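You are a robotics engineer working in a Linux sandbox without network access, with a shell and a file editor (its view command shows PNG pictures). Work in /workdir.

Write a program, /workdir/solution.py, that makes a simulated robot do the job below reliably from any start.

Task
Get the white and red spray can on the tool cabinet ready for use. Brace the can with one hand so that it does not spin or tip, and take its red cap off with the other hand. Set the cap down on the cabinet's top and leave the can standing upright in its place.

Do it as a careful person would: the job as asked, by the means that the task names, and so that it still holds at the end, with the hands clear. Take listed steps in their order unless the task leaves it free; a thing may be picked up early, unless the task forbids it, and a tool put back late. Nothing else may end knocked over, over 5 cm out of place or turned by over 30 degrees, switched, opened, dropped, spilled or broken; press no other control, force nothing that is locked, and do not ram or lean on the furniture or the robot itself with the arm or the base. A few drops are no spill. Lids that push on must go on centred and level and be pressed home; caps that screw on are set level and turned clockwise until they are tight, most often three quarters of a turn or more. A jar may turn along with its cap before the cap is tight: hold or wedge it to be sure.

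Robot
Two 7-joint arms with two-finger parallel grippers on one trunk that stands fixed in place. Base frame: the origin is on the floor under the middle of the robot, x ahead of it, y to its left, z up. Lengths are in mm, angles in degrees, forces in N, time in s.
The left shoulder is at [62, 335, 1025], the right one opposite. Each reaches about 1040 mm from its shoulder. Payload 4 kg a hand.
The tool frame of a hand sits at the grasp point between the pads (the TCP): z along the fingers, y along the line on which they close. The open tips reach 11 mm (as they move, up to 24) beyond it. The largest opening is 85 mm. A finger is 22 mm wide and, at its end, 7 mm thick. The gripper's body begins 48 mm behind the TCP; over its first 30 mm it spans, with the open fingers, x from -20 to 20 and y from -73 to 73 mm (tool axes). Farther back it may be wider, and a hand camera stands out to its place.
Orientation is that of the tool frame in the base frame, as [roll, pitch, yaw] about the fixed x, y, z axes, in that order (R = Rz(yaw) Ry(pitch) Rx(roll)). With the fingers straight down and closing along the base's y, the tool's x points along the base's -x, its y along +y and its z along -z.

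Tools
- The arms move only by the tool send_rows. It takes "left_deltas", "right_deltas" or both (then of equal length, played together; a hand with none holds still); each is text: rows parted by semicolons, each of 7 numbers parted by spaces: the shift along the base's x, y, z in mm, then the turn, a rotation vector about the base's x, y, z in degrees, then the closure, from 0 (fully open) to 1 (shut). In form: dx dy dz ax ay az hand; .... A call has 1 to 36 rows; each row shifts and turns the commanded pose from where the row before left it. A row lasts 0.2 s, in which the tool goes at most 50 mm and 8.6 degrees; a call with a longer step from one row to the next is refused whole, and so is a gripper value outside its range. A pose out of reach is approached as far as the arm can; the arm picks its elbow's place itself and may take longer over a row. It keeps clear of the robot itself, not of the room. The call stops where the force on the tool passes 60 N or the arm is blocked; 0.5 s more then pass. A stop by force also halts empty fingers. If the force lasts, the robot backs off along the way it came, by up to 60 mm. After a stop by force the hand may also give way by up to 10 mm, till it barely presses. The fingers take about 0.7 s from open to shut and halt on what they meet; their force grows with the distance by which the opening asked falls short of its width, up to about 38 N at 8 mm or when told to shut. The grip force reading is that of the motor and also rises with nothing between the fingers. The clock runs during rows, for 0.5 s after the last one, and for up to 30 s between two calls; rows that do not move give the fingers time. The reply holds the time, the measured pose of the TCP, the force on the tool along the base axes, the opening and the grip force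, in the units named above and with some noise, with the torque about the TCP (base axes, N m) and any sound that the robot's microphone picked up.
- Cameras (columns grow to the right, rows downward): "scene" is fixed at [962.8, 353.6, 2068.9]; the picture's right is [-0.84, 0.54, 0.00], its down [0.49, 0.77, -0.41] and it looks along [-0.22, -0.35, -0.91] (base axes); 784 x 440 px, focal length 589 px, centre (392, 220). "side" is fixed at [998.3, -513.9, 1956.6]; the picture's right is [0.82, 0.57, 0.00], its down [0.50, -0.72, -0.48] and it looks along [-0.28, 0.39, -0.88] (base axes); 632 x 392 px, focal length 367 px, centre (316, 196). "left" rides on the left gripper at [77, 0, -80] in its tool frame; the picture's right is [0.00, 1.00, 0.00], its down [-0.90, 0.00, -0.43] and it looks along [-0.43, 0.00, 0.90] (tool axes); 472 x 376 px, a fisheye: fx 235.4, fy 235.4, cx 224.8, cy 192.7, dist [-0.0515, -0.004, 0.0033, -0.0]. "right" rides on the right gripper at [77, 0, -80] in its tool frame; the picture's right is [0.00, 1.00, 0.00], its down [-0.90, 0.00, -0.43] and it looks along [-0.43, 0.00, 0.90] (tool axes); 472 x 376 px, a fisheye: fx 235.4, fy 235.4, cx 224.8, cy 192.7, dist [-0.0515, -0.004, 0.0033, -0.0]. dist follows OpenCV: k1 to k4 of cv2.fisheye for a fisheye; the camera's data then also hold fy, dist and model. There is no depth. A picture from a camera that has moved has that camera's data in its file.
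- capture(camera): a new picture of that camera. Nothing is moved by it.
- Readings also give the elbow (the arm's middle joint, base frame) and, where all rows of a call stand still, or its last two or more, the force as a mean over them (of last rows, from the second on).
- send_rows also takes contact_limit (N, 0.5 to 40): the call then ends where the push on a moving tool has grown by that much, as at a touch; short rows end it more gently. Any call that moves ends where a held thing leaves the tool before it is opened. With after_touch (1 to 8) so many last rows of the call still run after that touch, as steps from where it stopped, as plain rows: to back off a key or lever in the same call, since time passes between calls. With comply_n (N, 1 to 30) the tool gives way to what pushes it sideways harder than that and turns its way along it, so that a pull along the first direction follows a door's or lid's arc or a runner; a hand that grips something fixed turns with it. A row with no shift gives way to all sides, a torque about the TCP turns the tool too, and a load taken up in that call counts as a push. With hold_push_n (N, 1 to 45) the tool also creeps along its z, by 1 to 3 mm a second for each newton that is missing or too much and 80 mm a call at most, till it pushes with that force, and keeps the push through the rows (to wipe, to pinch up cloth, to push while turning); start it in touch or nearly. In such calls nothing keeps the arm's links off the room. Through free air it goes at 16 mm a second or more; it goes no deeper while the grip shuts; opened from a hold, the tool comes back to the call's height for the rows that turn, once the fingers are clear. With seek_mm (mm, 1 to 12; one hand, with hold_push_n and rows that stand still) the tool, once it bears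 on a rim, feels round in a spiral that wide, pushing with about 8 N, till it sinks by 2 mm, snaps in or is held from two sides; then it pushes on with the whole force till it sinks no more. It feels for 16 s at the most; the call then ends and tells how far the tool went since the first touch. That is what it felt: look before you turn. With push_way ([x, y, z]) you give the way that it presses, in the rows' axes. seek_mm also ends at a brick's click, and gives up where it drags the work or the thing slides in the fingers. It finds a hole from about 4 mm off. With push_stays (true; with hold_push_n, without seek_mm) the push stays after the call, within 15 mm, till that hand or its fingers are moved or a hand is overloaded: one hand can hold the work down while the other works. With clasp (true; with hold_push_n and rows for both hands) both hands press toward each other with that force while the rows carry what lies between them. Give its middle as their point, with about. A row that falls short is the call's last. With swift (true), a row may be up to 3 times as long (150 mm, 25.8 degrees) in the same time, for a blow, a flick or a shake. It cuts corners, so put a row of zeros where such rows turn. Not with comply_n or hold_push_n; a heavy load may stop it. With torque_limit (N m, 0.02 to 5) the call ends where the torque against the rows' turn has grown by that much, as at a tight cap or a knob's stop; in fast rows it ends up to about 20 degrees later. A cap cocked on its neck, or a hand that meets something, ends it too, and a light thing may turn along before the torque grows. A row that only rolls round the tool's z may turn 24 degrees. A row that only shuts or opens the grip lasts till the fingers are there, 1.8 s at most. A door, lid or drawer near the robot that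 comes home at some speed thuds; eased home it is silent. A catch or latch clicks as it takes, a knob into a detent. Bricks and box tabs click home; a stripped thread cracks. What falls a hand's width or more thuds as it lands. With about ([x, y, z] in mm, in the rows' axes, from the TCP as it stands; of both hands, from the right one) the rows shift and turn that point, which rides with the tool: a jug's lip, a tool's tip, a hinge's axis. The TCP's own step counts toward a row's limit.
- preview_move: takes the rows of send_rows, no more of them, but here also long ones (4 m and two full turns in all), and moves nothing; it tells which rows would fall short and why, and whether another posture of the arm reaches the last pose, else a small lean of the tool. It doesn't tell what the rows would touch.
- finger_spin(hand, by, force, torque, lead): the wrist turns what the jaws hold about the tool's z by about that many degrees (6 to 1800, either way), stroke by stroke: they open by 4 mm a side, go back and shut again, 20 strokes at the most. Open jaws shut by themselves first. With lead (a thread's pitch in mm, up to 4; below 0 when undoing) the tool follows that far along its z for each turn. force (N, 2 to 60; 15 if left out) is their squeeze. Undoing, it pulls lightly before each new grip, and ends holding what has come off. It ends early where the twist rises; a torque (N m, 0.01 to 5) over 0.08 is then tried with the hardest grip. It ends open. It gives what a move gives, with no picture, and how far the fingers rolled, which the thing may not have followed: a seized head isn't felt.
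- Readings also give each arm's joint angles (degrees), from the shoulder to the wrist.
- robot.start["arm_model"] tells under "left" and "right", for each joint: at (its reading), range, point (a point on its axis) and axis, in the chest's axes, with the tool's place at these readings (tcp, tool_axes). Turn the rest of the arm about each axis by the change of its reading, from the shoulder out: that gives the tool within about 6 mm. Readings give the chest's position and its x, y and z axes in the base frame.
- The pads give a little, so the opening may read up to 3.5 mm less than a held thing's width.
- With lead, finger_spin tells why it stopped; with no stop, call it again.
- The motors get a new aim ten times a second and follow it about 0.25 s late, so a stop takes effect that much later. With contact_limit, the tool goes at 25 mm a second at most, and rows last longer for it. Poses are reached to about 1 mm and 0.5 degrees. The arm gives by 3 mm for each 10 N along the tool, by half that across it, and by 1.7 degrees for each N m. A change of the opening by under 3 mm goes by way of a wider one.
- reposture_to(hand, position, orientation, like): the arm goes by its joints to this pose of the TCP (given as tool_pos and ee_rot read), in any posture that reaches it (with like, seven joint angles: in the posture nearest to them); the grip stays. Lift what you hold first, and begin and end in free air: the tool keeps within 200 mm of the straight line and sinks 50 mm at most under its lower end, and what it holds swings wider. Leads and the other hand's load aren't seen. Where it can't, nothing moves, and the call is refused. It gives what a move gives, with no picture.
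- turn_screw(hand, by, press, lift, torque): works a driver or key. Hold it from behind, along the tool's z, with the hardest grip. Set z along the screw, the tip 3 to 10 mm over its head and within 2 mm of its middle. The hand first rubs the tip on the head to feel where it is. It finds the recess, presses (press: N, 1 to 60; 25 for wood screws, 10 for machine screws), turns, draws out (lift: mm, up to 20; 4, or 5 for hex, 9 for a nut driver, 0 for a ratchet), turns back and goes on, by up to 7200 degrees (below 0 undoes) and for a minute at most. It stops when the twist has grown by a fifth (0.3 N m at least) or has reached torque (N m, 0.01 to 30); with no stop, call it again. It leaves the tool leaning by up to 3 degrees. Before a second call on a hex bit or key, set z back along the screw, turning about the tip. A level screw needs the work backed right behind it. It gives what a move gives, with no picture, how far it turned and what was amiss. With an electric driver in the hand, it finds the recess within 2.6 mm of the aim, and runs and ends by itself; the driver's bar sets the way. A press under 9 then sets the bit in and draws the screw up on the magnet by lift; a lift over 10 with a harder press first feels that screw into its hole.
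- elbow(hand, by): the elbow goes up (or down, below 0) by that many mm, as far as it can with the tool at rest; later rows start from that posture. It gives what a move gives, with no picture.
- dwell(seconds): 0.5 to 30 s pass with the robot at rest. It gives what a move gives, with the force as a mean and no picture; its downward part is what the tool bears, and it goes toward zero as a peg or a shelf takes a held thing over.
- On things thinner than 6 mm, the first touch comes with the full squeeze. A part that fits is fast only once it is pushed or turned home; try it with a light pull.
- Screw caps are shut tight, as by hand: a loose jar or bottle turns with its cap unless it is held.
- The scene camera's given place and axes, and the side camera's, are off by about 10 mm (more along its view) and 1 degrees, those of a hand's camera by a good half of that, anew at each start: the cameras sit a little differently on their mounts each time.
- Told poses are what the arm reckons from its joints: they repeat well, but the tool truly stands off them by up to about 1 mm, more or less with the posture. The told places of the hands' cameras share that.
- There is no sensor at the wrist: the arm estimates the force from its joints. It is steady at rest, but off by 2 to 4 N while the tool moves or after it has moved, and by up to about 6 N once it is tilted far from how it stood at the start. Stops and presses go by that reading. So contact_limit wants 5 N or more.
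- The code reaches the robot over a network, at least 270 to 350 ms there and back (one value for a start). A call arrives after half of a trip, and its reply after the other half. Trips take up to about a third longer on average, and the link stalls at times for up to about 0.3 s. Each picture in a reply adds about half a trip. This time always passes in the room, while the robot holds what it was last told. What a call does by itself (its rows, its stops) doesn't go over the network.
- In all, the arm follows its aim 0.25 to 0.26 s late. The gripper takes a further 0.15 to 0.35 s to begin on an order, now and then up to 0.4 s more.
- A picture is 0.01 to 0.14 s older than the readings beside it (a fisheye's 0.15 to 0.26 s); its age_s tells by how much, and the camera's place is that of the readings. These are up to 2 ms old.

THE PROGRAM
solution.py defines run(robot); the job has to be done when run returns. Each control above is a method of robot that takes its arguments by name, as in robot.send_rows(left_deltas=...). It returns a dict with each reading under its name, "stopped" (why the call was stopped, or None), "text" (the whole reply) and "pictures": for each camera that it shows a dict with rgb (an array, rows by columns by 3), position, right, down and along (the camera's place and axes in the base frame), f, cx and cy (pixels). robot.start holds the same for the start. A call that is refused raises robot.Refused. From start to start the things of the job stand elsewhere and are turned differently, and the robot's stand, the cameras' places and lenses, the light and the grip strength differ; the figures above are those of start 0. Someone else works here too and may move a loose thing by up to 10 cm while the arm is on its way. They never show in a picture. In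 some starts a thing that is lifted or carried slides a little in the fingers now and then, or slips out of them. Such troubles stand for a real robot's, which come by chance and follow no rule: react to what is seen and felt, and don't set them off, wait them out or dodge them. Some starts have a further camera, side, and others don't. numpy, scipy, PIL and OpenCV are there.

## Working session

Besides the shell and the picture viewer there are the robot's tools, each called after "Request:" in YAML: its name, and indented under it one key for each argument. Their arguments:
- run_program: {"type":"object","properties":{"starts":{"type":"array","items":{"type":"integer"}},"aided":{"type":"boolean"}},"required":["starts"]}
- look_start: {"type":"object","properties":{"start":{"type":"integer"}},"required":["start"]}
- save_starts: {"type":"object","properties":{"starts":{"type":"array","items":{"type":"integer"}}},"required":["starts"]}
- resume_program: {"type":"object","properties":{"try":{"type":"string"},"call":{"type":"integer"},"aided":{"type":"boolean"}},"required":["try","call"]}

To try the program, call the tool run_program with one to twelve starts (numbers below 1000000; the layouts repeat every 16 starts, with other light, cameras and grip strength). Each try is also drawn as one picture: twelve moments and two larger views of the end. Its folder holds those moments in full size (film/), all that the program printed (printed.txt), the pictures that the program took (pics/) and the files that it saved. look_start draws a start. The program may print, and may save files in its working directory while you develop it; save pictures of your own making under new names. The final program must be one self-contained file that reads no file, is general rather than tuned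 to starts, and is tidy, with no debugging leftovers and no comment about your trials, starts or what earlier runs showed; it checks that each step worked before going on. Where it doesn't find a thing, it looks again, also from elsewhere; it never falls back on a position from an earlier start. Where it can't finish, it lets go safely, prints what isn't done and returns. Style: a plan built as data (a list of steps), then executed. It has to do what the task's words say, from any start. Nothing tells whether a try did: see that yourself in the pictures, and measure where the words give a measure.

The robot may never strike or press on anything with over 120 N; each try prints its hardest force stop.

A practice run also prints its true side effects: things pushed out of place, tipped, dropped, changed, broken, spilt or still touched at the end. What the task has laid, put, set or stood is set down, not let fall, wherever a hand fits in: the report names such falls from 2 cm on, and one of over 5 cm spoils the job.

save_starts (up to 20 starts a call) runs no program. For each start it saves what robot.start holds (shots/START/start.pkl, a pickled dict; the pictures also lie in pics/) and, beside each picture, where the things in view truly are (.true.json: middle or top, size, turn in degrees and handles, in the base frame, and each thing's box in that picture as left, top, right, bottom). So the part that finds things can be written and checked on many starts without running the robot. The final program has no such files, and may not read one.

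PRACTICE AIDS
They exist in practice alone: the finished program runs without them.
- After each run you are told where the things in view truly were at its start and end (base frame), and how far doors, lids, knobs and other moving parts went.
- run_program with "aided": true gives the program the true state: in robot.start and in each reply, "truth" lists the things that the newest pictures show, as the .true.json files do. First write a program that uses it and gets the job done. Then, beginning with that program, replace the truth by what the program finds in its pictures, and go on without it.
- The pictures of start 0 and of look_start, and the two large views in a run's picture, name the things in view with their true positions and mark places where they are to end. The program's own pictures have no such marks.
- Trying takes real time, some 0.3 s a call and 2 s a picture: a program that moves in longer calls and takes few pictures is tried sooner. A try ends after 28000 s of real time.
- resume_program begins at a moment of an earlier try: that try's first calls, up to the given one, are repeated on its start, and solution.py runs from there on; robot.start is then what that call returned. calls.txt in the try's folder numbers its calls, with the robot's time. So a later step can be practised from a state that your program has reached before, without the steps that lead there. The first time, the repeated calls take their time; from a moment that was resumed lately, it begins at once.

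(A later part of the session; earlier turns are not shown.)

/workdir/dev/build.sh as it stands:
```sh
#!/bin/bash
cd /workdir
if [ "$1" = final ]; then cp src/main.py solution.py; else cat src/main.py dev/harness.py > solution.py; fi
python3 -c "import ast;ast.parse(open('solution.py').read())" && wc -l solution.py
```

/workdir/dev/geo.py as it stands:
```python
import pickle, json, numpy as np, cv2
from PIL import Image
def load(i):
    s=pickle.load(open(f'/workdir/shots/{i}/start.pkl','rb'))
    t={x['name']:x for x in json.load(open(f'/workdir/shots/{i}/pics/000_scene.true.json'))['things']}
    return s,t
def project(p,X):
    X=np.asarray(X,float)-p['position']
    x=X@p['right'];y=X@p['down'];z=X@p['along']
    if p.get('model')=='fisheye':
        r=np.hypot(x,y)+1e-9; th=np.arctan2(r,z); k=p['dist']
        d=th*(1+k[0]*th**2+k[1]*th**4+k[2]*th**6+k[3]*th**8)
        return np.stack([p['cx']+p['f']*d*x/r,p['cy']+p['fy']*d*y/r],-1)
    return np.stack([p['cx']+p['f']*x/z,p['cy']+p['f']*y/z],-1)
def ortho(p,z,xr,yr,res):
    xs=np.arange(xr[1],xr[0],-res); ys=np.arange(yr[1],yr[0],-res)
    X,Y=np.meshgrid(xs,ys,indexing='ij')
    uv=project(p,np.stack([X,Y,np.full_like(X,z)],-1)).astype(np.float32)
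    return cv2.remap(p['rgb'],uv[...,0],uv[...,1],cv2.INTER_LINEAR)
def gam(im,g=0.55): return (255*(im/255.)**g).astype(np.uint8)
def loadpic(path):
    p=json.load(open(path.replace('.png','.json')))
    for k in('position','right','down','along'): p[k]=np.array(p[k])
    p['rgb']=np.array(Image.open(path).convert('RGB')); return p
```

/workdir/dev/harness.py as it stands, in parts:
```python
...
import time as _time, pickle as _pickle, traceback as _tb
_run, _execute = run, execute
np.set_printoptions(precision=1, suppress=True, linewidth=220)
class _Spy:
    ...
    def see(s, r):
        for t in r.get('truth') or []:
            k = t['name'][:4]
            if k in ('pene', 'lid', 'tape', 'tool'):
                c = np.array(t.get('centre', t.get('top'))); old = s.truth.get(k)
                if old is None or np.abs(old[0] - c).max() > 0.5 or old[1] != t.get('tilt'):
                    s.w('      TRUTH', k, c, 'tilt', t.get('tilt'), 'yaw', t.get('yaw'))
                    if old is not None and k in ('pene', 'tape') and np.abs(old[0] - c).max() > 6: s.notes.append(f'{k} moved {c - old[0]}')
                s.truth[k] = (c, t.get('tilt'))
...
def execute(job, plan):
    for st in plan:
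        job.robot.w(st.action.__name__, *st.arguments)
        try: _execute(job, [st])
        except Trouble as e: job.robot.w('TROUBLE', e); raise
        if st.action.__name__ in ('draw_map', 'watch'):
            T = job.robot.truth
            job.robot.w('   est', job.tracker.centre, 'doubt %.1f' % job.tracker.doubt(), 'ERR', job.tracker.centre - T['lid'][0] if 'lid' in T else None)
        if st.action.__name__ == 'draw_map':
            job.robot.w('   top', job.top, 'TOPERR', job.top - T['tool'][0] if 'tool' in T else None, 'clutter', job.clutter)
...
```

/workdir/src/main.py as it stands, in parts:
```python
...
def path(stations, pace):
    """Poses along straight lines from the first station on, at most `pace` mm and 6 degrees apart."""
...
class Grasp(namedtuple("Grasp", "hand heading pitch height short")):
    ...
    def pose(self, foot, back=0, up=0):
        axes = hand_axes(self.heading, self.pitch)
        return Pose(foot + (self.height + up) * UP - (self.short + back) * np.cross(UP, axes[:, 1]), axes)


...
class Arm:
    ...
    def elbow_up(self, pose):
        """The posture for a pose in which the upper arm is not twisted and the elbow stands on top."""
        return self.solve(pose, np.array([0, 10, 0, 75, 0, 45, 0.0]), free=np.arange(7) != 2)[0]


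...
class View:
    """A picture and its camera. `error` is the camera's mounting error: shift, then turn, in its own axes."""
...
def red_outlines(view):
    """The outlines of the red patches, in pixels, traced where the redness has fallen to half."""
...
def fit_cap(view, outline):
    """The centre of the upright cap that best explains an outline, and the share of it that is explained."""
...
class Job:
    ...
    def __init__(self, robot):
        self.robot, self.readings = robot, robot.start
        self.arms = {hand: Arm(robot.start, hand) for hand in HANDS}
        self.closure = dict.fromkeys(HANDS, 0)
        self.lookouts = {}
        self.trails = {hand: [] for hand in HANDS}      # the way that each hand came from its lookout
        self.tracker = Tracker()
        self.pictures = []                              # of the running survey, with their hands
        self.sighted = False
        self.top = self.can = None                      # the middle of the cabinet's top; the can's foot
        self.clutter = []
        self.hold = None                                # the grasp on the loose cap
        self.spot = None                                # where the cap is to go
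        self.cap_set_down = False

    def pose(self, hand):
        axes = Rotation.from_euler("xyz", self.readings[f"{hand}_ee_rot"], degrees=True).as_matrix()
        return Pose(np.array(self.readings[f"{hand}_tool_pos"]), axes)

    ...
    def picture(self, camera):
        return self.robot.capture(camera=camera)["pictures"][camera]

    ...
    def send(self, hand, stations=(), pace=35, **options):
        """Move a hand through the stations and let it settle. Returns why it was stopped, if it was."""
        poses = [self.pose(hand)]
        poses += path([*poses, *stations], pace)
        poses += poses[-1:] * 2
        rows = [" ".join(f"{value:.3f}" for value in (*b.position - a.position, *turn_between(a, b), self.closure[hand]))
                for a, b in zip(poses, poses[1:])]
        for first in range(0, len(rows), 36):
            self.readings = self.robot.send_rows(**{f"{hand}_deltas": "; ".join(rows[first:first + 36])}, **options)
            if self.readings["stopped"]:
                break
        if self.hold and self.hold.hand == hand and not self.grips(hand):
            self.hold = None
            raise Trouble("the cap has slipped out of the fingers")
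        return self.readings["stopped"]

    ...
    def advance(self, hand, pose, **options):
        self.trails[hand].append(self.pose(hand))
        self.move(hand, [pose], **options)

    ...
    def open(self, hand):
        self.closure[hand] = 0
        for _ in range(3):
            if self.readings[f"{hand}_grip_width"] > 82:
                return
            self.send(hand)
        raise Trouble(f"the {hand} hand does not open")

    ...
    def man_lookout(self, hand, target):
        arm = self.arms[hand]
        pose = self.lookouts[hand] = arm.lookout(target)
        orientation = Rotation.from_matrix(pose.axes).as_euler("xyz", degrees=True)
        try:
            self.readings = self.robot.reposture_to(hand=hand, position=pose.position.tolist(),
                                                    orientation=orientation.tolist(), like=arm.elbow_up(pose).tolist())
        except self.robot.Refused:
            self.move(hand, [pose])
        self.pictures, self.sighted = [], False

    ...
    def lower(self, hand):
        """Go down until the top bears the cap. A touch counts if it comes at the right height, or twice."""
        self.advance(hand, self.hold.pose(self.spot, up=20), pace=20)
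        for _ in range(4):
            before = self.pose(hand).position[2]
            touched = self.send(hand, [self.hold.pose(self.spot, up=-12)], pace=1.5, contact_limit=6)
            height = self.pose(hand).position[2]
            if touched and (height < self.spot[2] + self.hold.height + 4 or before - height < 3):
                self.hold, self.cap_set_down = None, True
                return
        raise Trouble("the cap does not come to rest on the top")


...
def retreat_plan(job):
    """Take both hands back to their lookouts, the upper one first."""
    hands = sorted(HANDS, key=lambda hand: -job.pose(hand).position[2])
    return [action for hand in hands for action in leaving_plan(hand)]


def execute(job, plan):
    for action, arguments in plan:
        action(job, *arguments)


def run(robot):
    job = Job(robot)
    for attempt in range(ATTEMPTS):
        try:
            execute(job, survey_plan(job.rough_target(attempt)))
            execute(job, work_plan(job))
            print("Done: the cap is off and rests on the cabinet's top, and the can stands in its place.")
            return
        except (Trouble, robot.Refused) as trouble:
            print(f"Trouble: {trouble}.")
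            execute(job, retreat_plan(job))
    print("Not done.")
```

View /workdir/runs/010_start44/film.png

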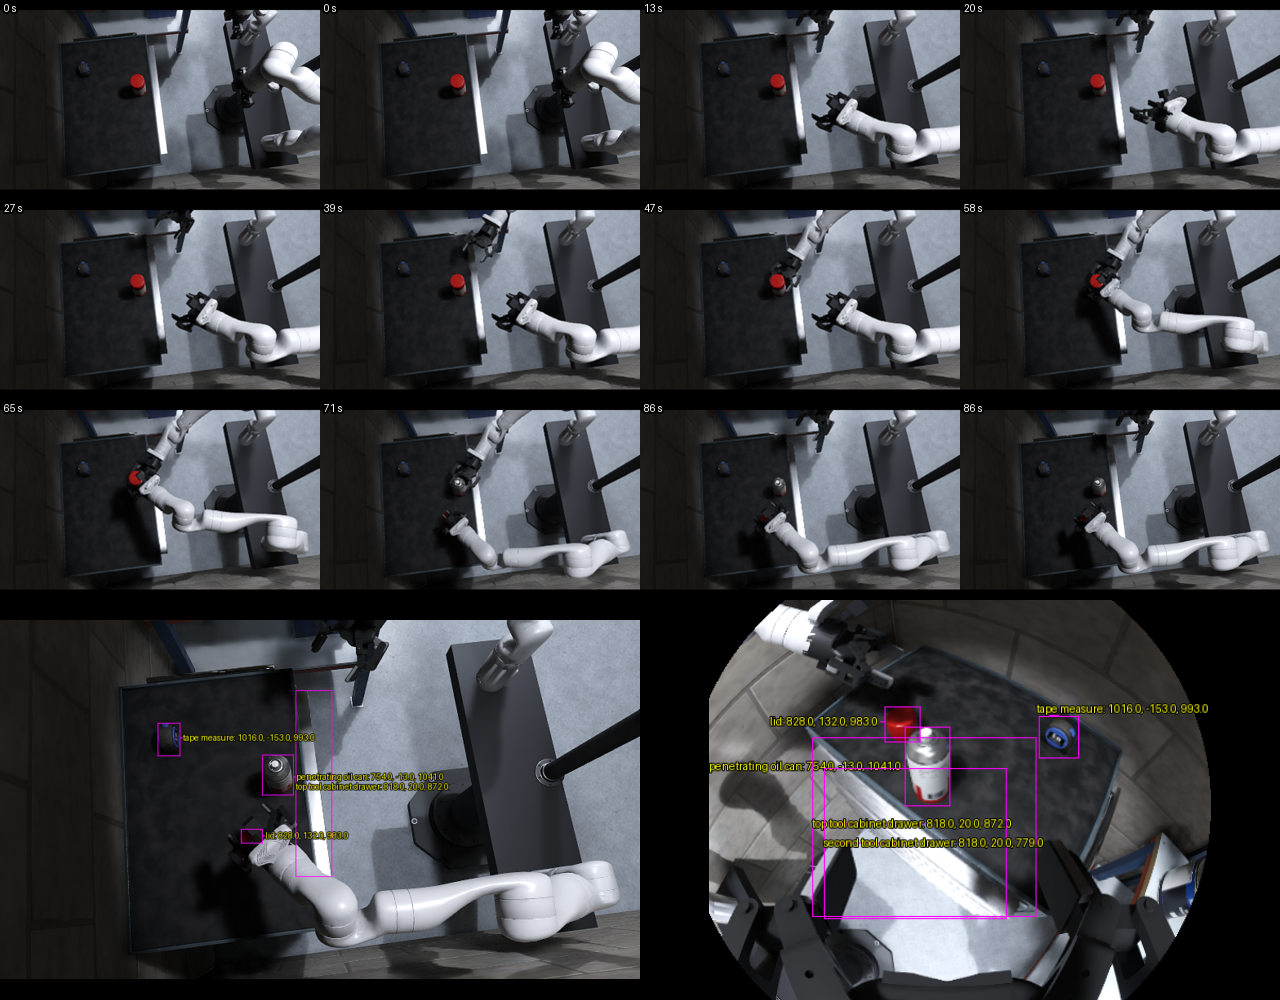

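```bash
cd /workdir && tail -9 runs/010_start44/calls.txt | cut -c1-600; ls runs/010_start44; for s in 32 37 42; do echo == $s; grep -A40 '^close' runs/010_start$s/log.txt | grep -A100 '^pull' | cut -c1-260; done
```

```text
26 60.4 s send_rows
27 64.6 s send_rows
28 67.5 s send_rows
29 71.1 s send_rows
30 72.8 s send_rows
31 75.3 s send_rows
32 80.0 s send_rows
33 82.7 s send_rows
34 86.0 s send_rows
calls.txt
film
film.png
log.txt
pics
printed.txt
solution.py
== 32
pull Grasp(hand='left', heading=-36, pitch=30, height=158, short=0)
   #27 send_rows left t=64.5 [ 920.9   44.4 1160.4] F [0.1, -1.9, -0.3] w 65.5 39.8 q [ 11  55  -3  26 -28  45  35] el [ 401  272 1265]  ['heard: pop']
      TRUTH pene [ 920.   46. 1041.] tilt 0 yaw 141.0
      TRUTH lid [ 920.   45. 1157.] tilt 0 yaw 141.0
carry left
   #28 send_rows left t=67.5 [ 925.   191.7 1161.4] F [-0.8, -2.2, -0.3] w 65.5 39.1 q [  4  46   2  44 -30  35  34] el [ 362  312 1317]  
      TRUTH lid [ 924.  192. 1158.] tilt 0 yaw 155.0
lower left
   #29 send_rows left t=70.3 [ 924.5  191.6 1006.1] F [-0.5, -1.9, 0.8] w 65.5 39.3 q [ -3  52 -16  62 -34  11  51] el [ 392  354 1282]  
      TRUTH lid [ 923.  192. 1002.] tilt 0 yaw 156.0
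   #30 send_rows left t=74.9 [924.8 191.3 986.3] F [0.4, 0.2, 1.5] w 65.5 39.6 q [ -5  54 -19  64 -33   8  53] el [ 399  364 1272] STOP stopped in row 19 (left hand): the force on the tool changed by as much as was asked; the commanded pose now lies on the row
      TRUTH lid [924. 192. 983.] tilt 0 yaw 156.0
open left
   #31 send_rows left t=76.7 [924.8 191.3 986.4] F [0.4, -0.1, 0.2] w 85.2 0.0 q [ -5  54 -19  64 -33   8  53] el [ 399  364 1272]  
withdraw left
   #32 send_rows left t=80.3 [ 924.1  191.7 1161.2] F [0.7, -0.5, 0.9] w 85.2 0.0 q [  4  46   1  45 -28  34  32] el [ 361  314 1319]  
   #33 send_rows left t=83.5 [ 629.4  190.8 1271.1] F [-0.8, -1.0, -1.6] w 85.2 0.1 q [  0   7  -4  78 -25  51  35] el [ 112  336 1442]  
open right
   #34 send_rows right t=85.2 [ 917.1   41.4 1027.9] F [-0.9, -1.0, 0.3] w 85.2 0.0 q [ -2  80 -48  36 -60  34 114] el [ 472 -351 1106]  
withdraw right
   #35 send_rows right t=87.7 [ 873.7  -25.4 1027.1] F [-0.3, -0.5, 0.9] w 85.2 0.0 q [-15  77 -56  56 -64  31 127] el [ 452 -445 1126]  
   #36 send_rows right t=91.5 [ 621.5 -179.1 1271.1] F [-1.9, -1.1, 0.7] w 85.2 0.1 q [-11   8 -17  78 -25  52  36] el [ 112 -346 1442]  
inspect
   #37 capture left
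   #38 capture right
      find_cap [930.2 191.9 975.1]
      find_cap [933.7 202.9 971.3]
== 37
pull Grasp(hand='left', heading=-21, pitch=35, height=158, short=0)
   #27 send_rows left t=66.1 [ 934.8  158.8 1164.7] F [-0.4, 2.1, -2.9] w 65.2 40.6 q [  7  53   1  26 -17  48  19] el [ 393  293 1279]  ['heard: pop']
      TRUTH lid [ 936.  158. 1158.] tilt 0 yaw 165.0
carry left
   #28 send_rows left t=69.3 [ 787.7  258.3 1164.8] F [-2.8, 0.8, -0.5] w 65.2 40.4 q [ 11  24   9  79 -13  23  11] el [ 229  303 1409]  
      TRUTH lid [ 789.  258. 1158.] tilt 1 yaw -179.0
lower left
   #29 send_rows left t=72.2 [ 786.9  258.  1009.2] F [0.1, 1.6, -0.6] w 65.2 41.0 q [  4  33  -2  94 -14  -2  16] el [ 288  320 1378]  
      TRUTH lid [ 788.  258. 1002.] tilt 0 yaw -180.0
   #30 send_rows left t=76.7 [786.9 258.2 989.8] F [-2.9, 2.1, -1.6] w 65.2 40.7 q [  3  35  -4  96 -14  -6  15] el [ 299  324 1371] STOP stopped in row 18 (left hand): the force on the tool changed by as much as was asked; the commanded pose now lies on the r
      TRUTH lid [788. 258. 983.] tilt 0 yaw -180.0
open left
   #31 send_rows left t=78.3 [787.  258.2 989.8] F [-0.8, 1.9, -2.9] w 84.8 0.2 q [  3  35  -4  96 -14  -6  15] el [ 299  324 1371]  
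withdraw left
   #32 send_rows left t=82.0 [ 787.6  258.3 1165.1] F [-2.0, 2.5, -3.4] w 84.8 0.0 q [ 10  24   8  79 -12  23  10] el [ 229  305 1410]  
   #33 send_rows left t=84.3 [ 651.1  240.2 1270.4] F [-2.0, 1.8, -0.6] w 84.8 0.0 q [  6   7   3  78 -14  46  19] el [ 111  330 1442]  
open right
   #34 send_rows right t=86.1 [ 925.8  157.7 1030.3] F [-0.2, -2.7, 4.2] w 85.2 0.1 q [ 33  74 -10  37 -44 -30  50] el [ 402 -114 1142]  
withdraw right
   #35 send_rows right t=88.6 [ 849.   137.3 1030.5] F [-0.1, 0.0, 3.9] w 85.2 0.1 q [ 33  63 -11  64 -34 -45  36] el [ 375 -129 1219]  
   #36 send_rows right t=92.8 [ 596.5 -147.9 1271.1] F [-0.5, -1.0, 3.0] w 85.2 0.0 q [  0   7  -4  78 -34  58  48] el [ 112 -336 1442]  
inspect
   #37 capture left
   #38 capture right
      find_cap [793.5 257.8 968.4]
      find_cap [778.3 249.9 996.2]
== 42
pull Grasp(hand='left', heading=0, pitch=50, height=158, short=0)
   #27 send_rows left t=67.2 [ 803.3  279.9 1164.7] F [0.6, 0.6, -1.1] w 65.9 31.9 q [ 5 34  0 52  4 55 -6] el [ 293  314 1375]  ['heard: pop']
      TRUTH pene [ 804.  281. 1041.] tilt 0 yaw 88.0
      TRUTH lid [ 805.  280. 1157.] tilt 0 yaw 87.0
carry left
   #28 send_rows left t=70.8 [ 769.8   75.3 1164.2] F [0.1, 2.8, -0.3] w 65.7 30.5 q [ 34  45  14  30  17  75 -42] el [ 310  166 1321]  
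      TRUTH pene [ 805.  281. 1041.] tilt 0 yaw 88.0
      TRUTH lid [ 770.   76. 1157.] tilt 0 yaw 101.0
lower left
   #29 send_rows left t=73.6 [ 768.6   75.2 1009.8] F [1.2, -0.8, 0.4] w 65.7 30.7 q [ 38  45  17  60  20  48 -54] el [ 298  151 1322]  
      TRUTH lid [ 769.   76. 1003.] tilt 0 yaw 100.0
   #30 send_rows left t=78.2 [768.7  75.2 990. ] F [1.1, 1.1, 0.9] w 65.7 31.2 q [ 38  46  17  62  20  45 -55] el [ 301  146 1317] STOP stopped in row 19 (left hand): the force on the tool changed by as much as was asked; the commanded pose now lies on the row
      TRUTH lid [769.  76. 983.] tilt 0 yaw 100.0
open left
   #31 send_rows left t=79.9 [768.7  75.1 990. ] F [1.0, 0.7, 0.5] w 85.3 0.0 q [ 38  46  17  62  20  45 -55] el [ 301  146 1317]  
withdraw left
   #32 send_rows left t=83.5 [ 769.7   75.3 1163.4] F [-0.2, 0.8, 0.1] w 85.3 0.1 q [ 34  46  14  30  16  76 -42] el [ 312  164 1318]  
   #33 send_rows left t=86.6 [ 661.9  311.  1271.3] F [2.0, 2.0, 1.6] w 85.3 0.2 q [10  7  9 78  1 45 -3] el [ 111  326 1442]  
      TRUTH pene [ 804.  281. 1041.] tilt 0 yaw 88.0
open right
   #34 send_rows right t=88.3 [ 798.8  278.2 1032.2] F [1.0, -0.3, -0.2] w 84.8 0.0 q [ 26  75 -52  54 -15 -42  61] el [ 426 -157 1138]  
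withdraw right
   #35 send_rows right t=90.8 [ 731.8  238.2 1029.7] F [1.7, -1.0, 0.2] w 84.8 0.0 q [ 22  70 -53  76 -14 -57  57] el [ 428 -193 1176]  
   #36 send_rows right t=95.9 [ 577.6 -127.6 1270.8] F [0.5, 0.7, -0.4] w 84.8 0.0 q [ 10   7   8  78 -40  63  55] el [ 113 -326 1442]  
inspect
   #37 capture left
   #38 capture right
      find_cap [772.8  67.2 973. ]
      find_cap [769.1  78.9 979.6]
```

```bash
cd /workdir && python3 - <<'EOF'
p='src/main.py'; s=open(p).read()
s=s.replace('''        poses = [self.pose(hand)]
        poses += path([*poses, *stations], pace)
''','''        poses = [self.aims.pop(hand, None) or self.pose(hand)]
        poses += path([*poses, *stations], pace)
''')
s=s.replace('''            if self.readings["stopped"]:
                break
        if self.hold''','''            if self.readings["stopped"]:
                break
        else:
            self.aims[hand] = poses[-1]
        if self.hold''')
s=s.replace('''        self.lookouts = {}
''','''        self.aims = {}                                  # the commanded poses, as far as they are known
        self.lookouts = {}
''')
s=s.replace('''like=arm.elbow_up(pose).tolist())
        except''','''like=arm.elbow_up(pose).tolist())
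            self.aims.pop(hand, None)
        except''')
s=s.replace('''        self.advance(hand, self.hold.pose(self.spot, up=20), pace=20)
''','''        self.advance(hand, self.hold.pose(self.spot, up=70), pace=20)
        self.send(hand, [self.hold.pose(self.spot, up=15)], pace=5, contact_limit=8)
''')
s=s.replace('''            print(f"Trouble: {trouble}.")
            execute(job, retreat_plan(job))
''','''            print(f"Trouble: {trouble}.")
            try:
                execute(job, retreat_plan(job))
            except Trouble:
                break
''')
open(p,'w').write(s)
p='dev/harness.py'; s=open(p).read()
s=s.replace('''        if st.action.__name__ in ('draw_map', 'watch'):''','''        if DIAG and st.action.__name__ in ('close', 'pull', 'carry') and job.closure[getattr(st.arguments[0], 'hand', st.arguments[0])] and job.pose(getattr(st.arguments[0], 'hand', st.arguments[0])).position[2] > 1100:
            job.picture(getattr(st.arguments[0], 'hand', st.arguments[0]))
        if st.action.__name__ in ('draw_map', 'watch'):''')
s=s.replace("_run, _execute = run, execute","_run, _execute = run, execute\nDIAG = True")
s=s.replace("s.notes.append(f'{k} moved {c - old[0]}')","s.notes.append(f'{k} moved {c - old[0]}')")
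open(p,'w').write(s)
EOF
dev/build.sh
cat > dev/sum.py <<'EOF'
import sys,glob,re,numpy as np
np.set_printoptions(precision=1,suppress=True,linewidth=200)
for d in sorted(glob.glob(f'/workdir/runs/{sys.argv[1]}_start*'),key=lambda x:int(x.split('start')[-1])):
    try: L=open(d+'/log.txt').read().split('\n')
    except FileNotFoundError: continue
    errs=[np.array(l.split('ERR [')[1].rstrip(']').split(),float) for l in L if ' ERR [' in l]
    top=[l.split('TOPERR ')[1].split(' clutter')[0] for l in L if 'TOPERR' in l]
    F=[np.abs(eval(l.split(' F ')[1].split(' w ')[0])).max() for l in L if ' F [' in l]
    print(d.split('/')[-1],'L',int(d.split('start')[-1])%16,'maxerr',np.abs(errs).max(0) if errs else None,'top',top[:1],'Fmax',max(F),'pop',sum('pop' in l for l in L),'rej',sum('REJECTED' in l for l in L),'none',sum('find_cap None' in l for l in L),[l for l in L if l.startswith('TROUBLE') or 'REFUSED' in l],[l[-80:] for l in L if 'leant' in l or 'thud' in l])
EOF
```

```text
835 solution.py
```

Request:
run_program:
  starts: [44,33,34,35,36,38,39,40,41,43,45,46]
  aided: true

```text
start 44: the program ran to its end; ended at 99 s after 42 calls; force stops 0; side effects: none; picture: runs/011_start44/film.png
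truly, at the start (base frame, mm): penetrating oil can middle [754.0, -14.0, 1041.0], turned -151.0 degrees; tool cabinet top top [917.0, 20.0, 960.0], turned -90.0 degrees; lid middle [754.0, -14.0, 1113.0], turned -151.0 degrees
truly, at the end (base frame, mm): penetrating oil can middle [754.0, -13.0, 1041.0], turned -150.0 degrees; tool cabinet top top [917.0, 20.0, 960.0], turned -90.0 degrees; lid middle [820.0, 117.0, 983.0], turned -151.0 degrees
truly, parts that move: top tool cabinet drawer slides from 0 (shut) to 375 (open) mm: 0 at the start, 0 to 0 on the way, 0 at the end; second tool cabinet drawer slides from 0 (shut) to 375 (open) mm: 0 at the start, 0 to 0 on the way, 0 at the end; third tool cabinet drawer slides from 0 (shut) to 375 (open) mm: 0 at the start, 0 to 0 on the way, 0 at the end; fourth tool cabinet drawer slides from 0 (shut) to 375 (open) mm: 0 at the start, 0 to 0 on the way, 0 at the end
Done: the cap is off and rests on the cabinet's top, and the can stands in its place.
notes []

start 33: the program ran to its end; ended at 95 s after 42 calls; force stops 0; side effects: none; picture: runs/011_start33/film.png
truly, at the start (base frame, mm): penetrating oil can middle [780.0, 206.0, 1041.0], turned -15.0 degrees; tool cabinet top top [867.0, 20.0, 960.0], turned -90.0 degrees
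truly, at the end (base frame, mm): penetrating oil can middle [780.0, 206.0, 1041.0], turned -15.0 degrees; tool cabinet top top [867.0, 20.0, 960.0], turned -90.0 degrees; lid middle [771.0, 61.0, 983.0], turned -15.0 degrees
truly, parts that move: top tool cabinet drawer slides from 0 (shut) to 375 (open) mm: 0 at the start, 0 to 0 on the way, 0 at the end; second tool cabinet drawer slides from 0 (shut) to 375 (open) mm: 0 at the start, 0 to 0 on the way, 0 at the end
Done: the cap is off and rests on the cabinet's top, and the can stands in its place.
notes []

start 34: the program ran to its end; ended at 95 s after 42 calls; force stops 0; side effects: none; picture: runs/011_start34/film.png
truly, at the start (base frame, mm): penetrating oil can middle [857.0, 112.0, 1041.0], turned -34.0 degrees; tool cabinet top top [917.0, 70.0, 960.0], turned -90.0 degrees
truly, at the end (base frame, mm): penetrating oil can middle [858.0, 112.0, 1041.0], turned -34.0 degrees; tool cabinet top top [917.0, 70.0, 960.0], turned -90.0 degrees; lid middle [863.0, 261.0, 983.0], turned -19.0 degrees
truly, parts that move: top tool cabinet drawer slides from 0 (shut) to 375 (open) mm: 0 at the start, 0 to 0 on the way, 0 at the end; second tool cabinet drawer slides from 0 (shut) to 375 (open) mm: 0 at the start, 0 to 0 on the way, 0 at the end; third tool cabinet drawer slides from 0 (shut) to 375 (open) mm: 0 at the start, 0 to 0 on the way, 0 at the end; fourth tool cabinet drawer slides from 0 (shut) to 375 (open) mm: 0 at the start, 0 to 0 on the way, 0 at the end
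Done: the cap is off and rests on the cabinet's top, and the can stands in its place.
notes []

start 35: the program ran to its end; ended at 101 s after 42 calls; force stops 0; side effects: none; picture: runs/011_start35/film.png
truly, at the start (base frame, mm): penetrating oil can middle [913.0, 202.0, 1041.0], turned -163.0 degrees; tool cabinet top top [967.0, 70.0, 960.0], turned -90.0 degrees
truly, at the end (base frame, mm): penetrating oil can middle [913.0, 202.0, 1041.0], turned -163.0 degrees; tool cabinet top top [967.0, 70.0, 960.0], turned -90.0 degrees; lid middle [810.0, 329.0, 983.0], turned -163.0 degrees
truly, parts that move: top tool cabinet drawer slides from 0 (shut) to 375 (open) mm: 0 at the start, 0 to 0 on the way, 0 at the end; second tool cabinet drawer slides from 0 (shut) to 375 (open) mm: 0 at the start, 0 to 0 on the way, 0 at the end; third tool cabinet drawer slides from 0 (shut) to 375 (open) mm: 0 at the start, 0 to 0 on the way, 0 at the end; fourth tool cabinet drawer slides from 0 (shut) to 375 (open) mm: 0 at the start, 0 to 0 on the way, 0 at the end
Done: the cap is off and rests on the cabinet's top, and the can stands in its place.
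notes []

start 36: the program ran to its end; ended at 115 s after 52 calls; force stops 0; side effects: none; picture: runs/011_start36/film.png
truly, at the start (base frame, mm): penetrating oil can middle [767.0, 255.0, 1041.0], turned 25.0 degrees; tool cabinet top top [917.0, 20.0, 960.0], turned -90.0 degrees
truly, at the end (base frame, mm): penetrating oil can middle [767.0, 256.0, 1041.0], turned 26.0 degrees; tool cabinet top top [917.0, 20.0, 960.0], turned -90.0 degrees; lid middle [879.0, 22.0, 983.0], turned 16.0 degrees; tape measure middle [953.0, -200.0, 993.0], turned -90.0 degrees
truly, parts that move: top tool cabinet drawer slides from 0 (shut) to 375 (open) mm: 0 at the start, 0 to 0 on the way, 0 at the end; second tool cabinet drawer slides from 0 (shut) to 375 (open) mm: 0 at the start, 0 to 0 on the way, 0 at the end
Trouble: the cap has slipped out of the fingers.
Done: the cap is off and rests on the cabinet's top, and the can stands in its place.
notes []

start 38: the program ran to its end; ended at 96 s after 42 calls; force stops 0; side effects: none; picture: runs/011_start38/film.png
truly, at the start (base frame, mm): penetrating oil can middle [811.0, -113.0, 1041.0], turned -10.0 degrees; tool cabinet top top [967.0, 20.0, 960.0], turned -90.0 degrees
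truly, at the end (base frame, mm): penetrating oil can middle [811.0, -113.0, 1041.0], turned -10.0 degrees; tool cabinet top top [967.0, 20.0, 960.0], turned -90.0 degrees; lid middle [873.0, -221.0, 983.0], turned -10.0 degrees
truly, parts that move: top tool cabinet drawer slides from 0 (shut) to 375 (open) mm: 0 at the start, 0 to 0 on the way, 0 at the end; second tool cabinet drawer slides from 0 (shut) to 375 (open) mm: 0 at the start, 0 to 0 on the way, 0 at the end; third tool cabinet drawer slides from 0 (shut) to 375 (open) mm: 0 at the start, 0 to 0 on the way, 0 at the end; shelf light switch turns from -9 (shut) to 9 (open) degrees: 9 at the start, 9 to 9 on the way, 9 at the end
Done: the cap is off and rests on the cabinet's top, and the can stands in its place.
notes []

start 39: the program ran to its end; ended at 97 s after 42 calls; force stops 0; side effects: none; picture: runs/011_start39/film.png
truly, at the start (base frame, mm): penetrating oil can middle [688.0, 216.0, 1041.0], turned 162.0 degrees; tool cabinet top top [867.0, 20.0, 960.0], turned -90.0 degrees; lid middle [688.0, 216.0, 1113.0], turned 162.0 degrees
truly, at the end (base frame, mm): penetrating oil can middle [688.0, 216.0, 1041.0], turned 163.0 degrees; tool cabinet top top [867.0, 20.0, 960.0], turned -90.0 degrees; lid middle [873.0, 237.0, 983.0], turned 163.0 degrees
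truly, parts that move: top tool cabinet drawer slides from 0 (shut) to 375 (open) mm: 0 at the start, 0 to 0 on the way, 0 at the end; second tool cabinet drawer slides from 0 (shut) to 375 (open) mm: 0 at the start, 0 to 0 on the way, 0 at the end; third tool cabinet drawer slides from 0 (shut) to 375 (open) mm: 0 at the start, 0 to 0 on the way, 0 at the end
Done: the cap is off and rests on the cabinet's top, and the can stands in its place.
notes []

start 40: the program ran to its end; ended at 97 s after 42 calls; force stops 0; side effects: none; picture: runs/011_start40/film.png
truly, at the start (base frame, mm): penetrating oil can middle [812.0, 52.0, 1041.0], turned 101.0 degrees; tool cabinet top top [917.0, 20.0, 960.0], turned -90.0 degrees
truly, at the end (base frame, mm): penetrating oil can middle [812.0, 52.0, 1041.0], turned 102.0 degrees; tool cabinet top top [917.0, 20.0, 960.0], turned -90.0 degrees; lid middle [861.0, 192.0, 983.0], turned 116.0 degrees
truly, parts that move: top tool cabinet drawer slides from 0 (shut) to 375 (open) mm: 0 at the start, 0 to 0 on the way, 0 at the end; second tool cabinet drawer slides from 0 (shut) to 375 (open) mm: 0 at the start, 0 to 0 on the way, 0 at the end; third tool cabinet drawer slides from 0 (shut) to 375 (open) mm: 0 at the start, 0 to 0 on the way, 0 at the end; fourth tool cabinet drawer slides from 0 (shut) to 375 (open) mm: 0 at the start, 0 to 0 on the way, 0 at the end
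Done: the cap is off and rests on the cabinet's top, and the can stands in its place.
notes []

start 41: the program ran to its end; ended at 97 s after 42 calls; force stops 0; side effects: none; picture: runs/011_start41/film.png
truly, at the start (base frame, mm): penetrating oil can middle [751.0, -160.0, 1041.0], turned -45.0 degrees; tool cabinet top top [917.0, 70.0, 960.0], turned -90.0 degrees
truly, at the end (base frame, mm): penetrating oil can middle [750.0, -161.0, 1041.0], turned -46.0 degrees; tool cabinet top top [917.0, 70.0, 960.0], turned -90.0 degrees; lid middle [802.0, 16.0, 983.0], turned -46.0 degrees; tape measure middle [958.0, -150.0, 993.0], turned -90.0 degrees
truly, parts that move: top tool cabinet drawer slides from 0 (shut) to 375 (open) mm: 0 at the start, 0 to 0 on the way, 0 at the end; second tool cabinet drawer slides from 0 (shut) to 375 (open) mm: 0 at the start, 0 to 0 on the way, 0 at the end; third tool cabinet drawer slides from 0 (shut) to 375 (open) mm: 0 at the start, 0 to 0 on the way, 0 at the end; fourth tool cabinet drawer slides from 0 (shut) to 375 (open) mm: 0 at the start, 0 to 0 on the way, 0 at the end
Done: the cap is off and rests on the cabinet's top, and the can stands in its place.
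notes []

start 43: the program ran to its end; ended at 99 s after 42 calls; force stops 0; side effects: none; picture: runs/011_start43/film.png
truly, at the start (base frame, mm): penetrating oil can middle [864.0, -214.0, 1041.0], turned -10.0 degrees; tool cabinet top top [967.0, 20.0, 960.0], turned -90.0 degrees
truly, at the end (base frame, mm): penetrating oil can middle [863.0, -215.0, 1041.0], turned -11.0 degrees; tool cabinet top top [967.0, 20.0, 960.0], turned -90.0 degrees; lid middle [870.0, -41.0, 983.0], turned -11.0 degrees
truly, parts that move: top tool cabinet drawer slides from 0 (shut) to 375 (open) mm: 0 at the start, 0 to 0 on the way, 0 at the end; second tool cabinet drawer slides from 0 (shut) to 375 (open) mm: 0 at the start, 0 to 0 on the way, 0 at the end; third tool cabinet drawer slides from 0 (shut) to 375 (open) mm: 0 at the start, 0 to 0 on the way, 0 at the end; shelf light switch turns from -9 (shut) to 9 (open) degrees: 9 at the start, 9 to 9 on the way, 9 at the end; fourth tool cabinet drawer slides from 0 (shut) to 375 (open) mm: 0 at the start, 0 to 0 on the way, 0 at the end
Done: the cap is off and rests on the cabinet's top, and the can stands in its place.
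notes []

start 45: the program ran to its end; ended at 112 s after 55 calls; force stops 0; side effects: none; picture: runs/011_start45/film.png
truly, at the start (base frame, mm): penetrating oil can middle [766.0, -38.0, 1041.0], turned 77.0 degrees; tool cabinet top top [867.0, 20.0, 960.0], turned -90.0 degrees
truly, at the end (base frame, mm): penetrating oil can middle [766.0, -38.0, 1041.0], turned 77.0 degrees; tool cabinet top top [867.0, 20.0, 960.0], turned -90.0 degrees; lid middle [727.0, -274.0, 983.0], turned 98.0 degrees; tape measure middle [934.0, -200.0, 993.0], turned -90.0 degrees
truly, parts that move: top tool cabinet drawer slides from 0 (shut) to 375 (open) mm: 0 at the start, 0 to 0 on the way, 0 at the end; second tool cabinet drawer slides from 0 (shut) to 375 (open) mm: 0 at the start, 0 to 0 on the way, 0 at the end; third tool cabinet drawer slides from 0 (shut) to 375 (open) mm: 0 at the start, 0 to 0 on the way, 0 at the end; shelf light switch turns from -9 (shut) to 9 (open) degrees: 9 at the start, 9 to 9 on the way, 9 at the end
Trouble: the cap has slipped out of the fingers.
Done: the cap is off and rests on the cabinet's top, and the can stands in its place.
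notes []

start 46: the program ran to its end; ended at 93 s after 42 calls; force stops 0; side effects: none; picture: runs/011_start46/film.png
truly, at the start (base frame, mm): penetrating oil can middle [799.0, 21.0, 1041.0], turned -12.0 degrees; tool cabinet top top [867.0, 20.0, 960.0], turned -90.0 degrees
truly, at the end (base frame, mm): penetrating oil can middle [799.0, 21.0, 1041.0], turned -12.0 degrees; tool cabinet top top [867.0, 20.0, 960.0], turned -90.0 degrees; lid middle [852.0, 157.0, 983.0], turned -12.0 degrees
truly, parts that move: top tool cabinet drawer slides from 0 (shut) to 375 (open) mm: 0 at the start, 0 to 0 on the way, 0 at the end; second tool cabinet drawer slides from 0 (shut) to 375 (open) mm: 0 at the start, 0 to 0 on the way, 0 at the end; third tool cabinet drawer slides from 0 (shut) to 375 (open) mm: 0 at the start, 0 to 0 on the way, 0 at the end
Done: the cap is off and rests on the cabinet's top, and the can stands in its place.
notes []
```

```bash
cd /workdir && python3 dev/sum.py 011; for s in 36 45 44; do echo == $s; grep -A100 '^pull' runs/011_start$s/log.txt | grep -v -e sight -e man_look | cut -c1-250 | head -$([ $s = 44 ] && echo 16 || echo 30); done
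```

```text
011_start33 L 1 maxerr [1.5 0.8 0.7] top ['[-4.5  1.2 -0. ]'] Fmax 4.3 pop 1 rej 0 none 0 [] []
011_start34 L 2 maxerr [0.9 0.9 2.5] top ['[-3.8 -6.3 -2.5]'] Fmax 4.0 pop 1 rej 0 none 0 [] []
011_start35 L 3 maxerr [1.6 1.5 2.1] top ['[-7.6  0.3  2.1]'] Fmax 4.8 pop 1 rej 0 none 0 [] []
011_start36 L 4 maxerr [2.3 1.6 1.8] top ['[-7.8  0.2 -1.8]'] Fmax 3.9 pop 1 rej 0 none 0 ['TROUBLE the cap has slipped out of the fingers'] ["and): the held thing left the tool; the commanded pose is now the measured one']"]
011_start38 L 6 maxerr [0.9 1.9 0.6] top ['[-4.1 -1.2  0.4]'] Fmax 4.3 pop 1 rej 0 none 0 [] []
011_start39 L 7 maxerr [1.9 2.8 1.2] top ['[-4.9 -1.2 -0.1]'] Fmax 3.6 pop 1 rej 0 none 0 [] []
011_start40 L 8 maxerr [0.5 1.1 0.7] top ['[-4.6 -5.   0.7]'] Fmax 6.3 pop 1 rej 0 none 0 [] []
011_start41 L 9 maxerr [1.6 0.7 1.7] top ['[-4.4  6.7 -1.7]'] Fmax 3.6 pop 1 rej 0 none 0 [] []
011_start43 L 11 maxerr [0.9 0.9 1.1] top ['[-7.   1.3 -0.7]'] Fmax 2.9 pop 1 rej 0 none 0 [] []
011_start44 L 12 maxerr [0.7 1.  1. ] top ['[-7.  -1.3  1. ]'] Fmax 4.6 pop 1 rej 0 none 0 [] []
011_start45 L 13 maxerr [0.6 1.  1.9] top ['[-5.3 -5.4 -1.2]'] Fmax 3.9 pop 1 rej 0 none 0 ['TROUBLE the cap has slipped out of the fingers'] ["and): the held thing left the tool; the commanded pose is now the measured one']"]
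011_start46 L 14 maxerr [1.6 0.3 1.8] top ['[-3.5 -2.8 -1.3]'] Fmax 9.1 pop 1 rej 0 none 0 [] []
== 36
pull Grasp(hand='left', heading=-3, pitch=50, height=158, short=0)
   #28 send_rows left t=66.5 [ 765.3  256.9 1160.3] F [-0.6, 0.0, 0.9] w 65.5 43.3 q [ 8 28  2 62  1 50 -4] el [ 255  309 1397]  ['heard: pop']
      TRUTH pene [ 767.  256. 1041.] tilt 0 yaw 26.0
      TRUTH lid [ 767.  257. 1156.] tilt 0 yaw 26.0
   #29 capture left
carry left
   #30 send_rows left t=70.9 [ 817.9   59.  1157.9] F [1.0, -1.2, 3.3] w 0.0 13.8 q [20 46 -1 30  2 64 -3] el [ 346  234 1318] STOP stopped in row 13 (left hand): the held thing left the tool; the commanded pose is now the measured one ['heard: thud'
      TRUTH lid [879.  22. 983.] tilt 0 yaw 16.0
      TRUTH tape [ 953. -200.  993.] tilt 1 yaw -90.0
TROUBLE the cap has slipped out of the fingers
open left
   #31 send_rows left t=73.2 [ 817.8   59.1 1158.4] F [0.8, -1.0, 3.7] w 85.2 0.0 q [20 46 -1 30  2 64 -3] el [ 346  234 1318]  
withdraw left
   #32 send_rows left t=78.3 [ 658.4  277.3 1269.9] F [0.8, -2.1, 1.6] w 85.2 0.0 q [ 2  7 -1 78 -5 45  7] el [ 111  333 1442]  
open right
   #33 send_rows right t=79.9 [ 761.1  253.3 1027.4] F [1.3, 0.2, 0.0] w 85.2 0.0 q [ 30  67 -36  66 -22 -50  49] el [ 396 -142 1195]  
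withdraw right
   #34 send_rows right t=82.3 [ 688.8  216.3 1027.3] F [1.3, 0.5, 1.0] w 85.2 0.0 q [ 28  60 -38  86 -22 -64  44] el [ 384 -163 1235]  
   #35 send_rows right t=86.7 [ 575.6 -128.1 1269.8] F [0.2, 1.2, 0.1] w 85.2 0.1 q [-21   9 -30  77 -32  59  52] el [ 114 -358 1441]  
   #36 capture scene
      find_cap [877.7  15.1 948.3]
   #37 reposture_to left t=89.9 [ 622.9  179.4 1270.4] F [-1.1, 0.0, 3.4] w 85.2 0.1 q [  1   7  -3  78 -28  52  38] el [ 112  335 1442]  
   #38 reposture_to right t=92.2 [ 616.5 -171.2 1270.4] F [-0.4, 2.4, -0.4] w 85.2 0.0 q [  2   7  -2  78 -30  54  41] el [ 112 -334 1442]  
   #39 send_rows left t=94.8 [ 622.6  180.7 1270.6] F [0.1, -0.6, 0.9] w 85.2 0.1 q [  4   7   1  78 -28  53  -2] el [ 112  332 1442]  
   #40 capture left
      find_cap [880.   21.3 979.1]
   #41 send_rows left t=99.3 [ 623.   181.2 1270.6] F [0.5, -1.3, 1.6] w 85.2 0.1 q [ -3   7  -6  78 -28  52  78] el [ 111  338 1442]  
   #42 capture left
      find_cap [879.   21.2 978.7]
   #43 send_rows left t=102.5 [ 622.6  181.1 1271. ] F [0.7, 0.1, 2.0] w 85.2 0.0 q [  0   7  -3  78 -28  52  38] el [ 110  335 1443]  
== 45
pull Grasp(hand='right', heading=51, pitch=35, height=158, short=0)
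   #28 send_rows right t=62.7 [ 764.8  -40.1 1161.2] F [1.5, 1.5, -0.8] w 65.5 27.6 q [  7  35  -6  61 -42  47  60] el [ 301 -307 1369]  ['heard: pop']
      TRUTH lid [ 766.  -39. 1158.] tilt 0 yaw 77.0
   #29 capture right
carry right
   #30 send_rows right t=65.9 [ 769.8 -188.  1159.5] F [1.7, 2.6, -0.1] w 65.5 26.4 q [-10  35  -9  61 -46  57  72] el [ 298 -379 1368]  
      TRUTH lid [ 771. -187. 1156.] tilt 0 yaw 77.0
   #31 capture right
      TRUTH lid [ 771. -186. 1156.] tilt 0 yaw 77.0
lower right
   #32 send_rows right t=69.4 [ 769.9 -188.2 1055.4] F [1.3, 1.9, 0.3] w 0.0 21.8 q [-13  40 -13  73 -53  46  88] el [ 319 -394 1350] STOP stopped in row 8 (right hand): the held thing left the tool; the commanded pose is now the measured one ['heard
      TRUTH lid [ 727. -274.  983.] tilt 0 yaw 98.0
TROUBLE the cap has slipped out of the fingers
open right
   #33 send_rows right t=71.6 [ 769.9 -188.2 1055.3] F [1.2, 2.0, 0.7] w 85.3 0.1 q [-13  40 -13  73 -53  46  88] el [ 319 -394 1350]  
withdraw right
   #34 send_rows right t=74.2 [ 769.8 -188.1 1160.1] F [1.4, 0.8, 1.0] w 85.3 0.0 q [-10  35  -9  61 -47  57  72] el [ 298 -378 1368]  
   #35 send_rows right t=76.6 [ 600.4 -152.8 1270.6] F [-0.6, 1.0, -0.1] w 85.3 0.0 q [ -1   7  -5  78 -33  56  47] el [ 109 -337 1443]  
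open left
   #36 send_rows left t=78.2 [ 762.8  -33.8 1051.4] F [3.9, 0.4, -1.7] w 85.0 0.0 q [   7   51   -9   88 -127   55  153] el [ 385  295 1290]  
withdraw left
   #37 send_rows left t=80.6 [ 714.4   31.4 1051.3] F [1.2, 0.2, -0.4] w 85.0 0.1 q [   1   46   -7  101 -125   64  155] el [ 362  330 1318]  
   #38 send_rows left t=84.2 [ 589.1  143.  1271. ] F [0.9, 0.4, 0.2] w 85.0 0.0 q [ 16   6  15  79 -39  60  52] el [ 108  322 1443]  
   #39 capture scene
      find_cap [ 705.5 -263.   926.7]
   #40 reposture_to left t=86.4 [ 575.6  127.8 1270.3] F [1.0, 1.5, 0.9] w 85.0 0.1 q [  3   7   0  78 -39  62  55] el [ 111  332 1443]  
   #41 reposture_to right t=89.3 [ 656.7 -270.7 1270.3] F [-0.8, 1.8, 0.4] w 85.3 0.0 q [ 5  7  2 78 -7 45  9] el [ 110 -331 1443]  
   #42 send_rows left t=91.9 [ 575.1  127.7 1270.4] F [2.2, 0.0, 0.6] w 85.0 0.1 q [  5   7   3  79 -40  62  16] el [ 110  331 1443]  
   #43 capture left
      find_cap [ 732.4 -297.1  963.9]
== 44
pull Grasp(hand='left', heading=-54, pitch=35, height=158, short=0)
   #28 send_rows left t=66.4 [ 753.7  -12.2 1163.7] F [1.7, 1.1, -0.8] w 65.2 40.0 q [ 12  36  -5  58 -41  47  58] el [ 305  285 1364]  ['heard: pop']
      TRUTH lid [ 754.  -12. 1159.] tilt 0 yaw -151.0
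   #29 capture left
carry left
   #30 send_rows left t=69.9 [ 819.7  117.4 1163.6] F [1.4, 1.4, -0.4] w 65.2 40.2 q [ -2  45  -6  42 -42  61  62] el [ 357  343 1322]  
      TRUTH lid [ 820.  117. 1158.] tilt 0 yaw -151.0
   #31 capture left
lower left
   #32 send_rows left t=72.8 [ 820.1  117.6 1059.2] F [2.3, 1.9, -0.1] w 65.2 39.8 q [ -4  47 -12  57 -46  48  76] el [ 367  359 1311]  
      TRUTH lid [ 820.  117. 1054.] tilt 0 yaw -151.0
   #33 send_rows left t=76.7 [ 820.2  117.2 1003.3] F [0.8, 2.8, 1.3] w 65.2 39.6 q [ -5  50 -13  62 -50  43  84] el [ 381  366 1295]  
      TRUTH lid [820. 117. 998.] tilt 0 yaw -151.0
   #34 send_rows left t=80.9 [820.1 116.6 987.9] F [2.1, 1.3, 0.9] w 65.2 39.0 q [ -6  51 -15  64 -51  41  86] el [ 385  369 1289] STOP stopped in row 17 (left hand): the force on the tool changed by as much as was asked; the commanded pose now lies 
      TRUTH lid [820. 117. 983.] tilt 0 yaw -151.0
open left
```

```bash
cd /workdir && cat > /tmp/t_held.py <<'EOF'
import sys,glob,re; sys.path.insert(0,'/workdir/dev'); sys.path.insert(0,'/workdir/src')
from geo import loadpic,Image
from main import *
np.set_printoptions(precision=1,suppress=True,linewidth=200)
ims=[]
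for d in sorted(glob.glob('/workdir/runs/011_start*')):
    L=open(d+'/log.txt').read().split('\n'); out=[]; lid=None
    for i,l in enumerate(L):
        if 'TRUTH lid' in l: lid=np.array(l.split('[')[1].split(']')[0].split(),float)
        m=re.match(r'   #(\d+) capture (left|right)',l)
        if m and 26<=int(m[1])<=35 and 'find_cap' not in L[i+1] and 'find_cap' not in L[i+2]:
            p=loadpic(f'{d}/pics/{int(m[1]):03d}_{m[2]}.png'); v=View(p)
            O=red_outlines(v); o=max(O,key=lambda o:cv2.contourArea(o.astype(np.float32)))
            c,s=fit_cap(v,o); out.append(f'{c-lid} {s:.2f}')
            if len(out)==2:
                im=p['rgb'].copy()
                for u in o: cv2.circle(im,(int(u[0]),int(u[1])),1,(0,255,0),-1)
                ims.append(im[::1,60:420])
    print(d[-2:],out)
Image.fromarray(np.vstack([np.hstack(ims[:4]),np.hstack(ims[4:8])])).save('/tmp/o.png')
EOF
python3 /tmp/t_held.py
```

```text
Traceback (most recent call last):
  File "/tmp/t_held.py", line 12, in <module>
    p=loadpic(f'{d}/pics/{int(m[1]):03d}_{m[2]}.png'); v=View(p)
  File "/workdir/dev/geo.py", line 22, in loadpic
    p=json.load(open(path.replace('.png','.json')))
                ~~~~^^^^^^^^^^^^^^^^^^^^^^^^^^^^^^
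FileNotFoundError: [Errno 2] No such file or directory: '/workdir/runs/011_start33/pics/027_left.json'
```

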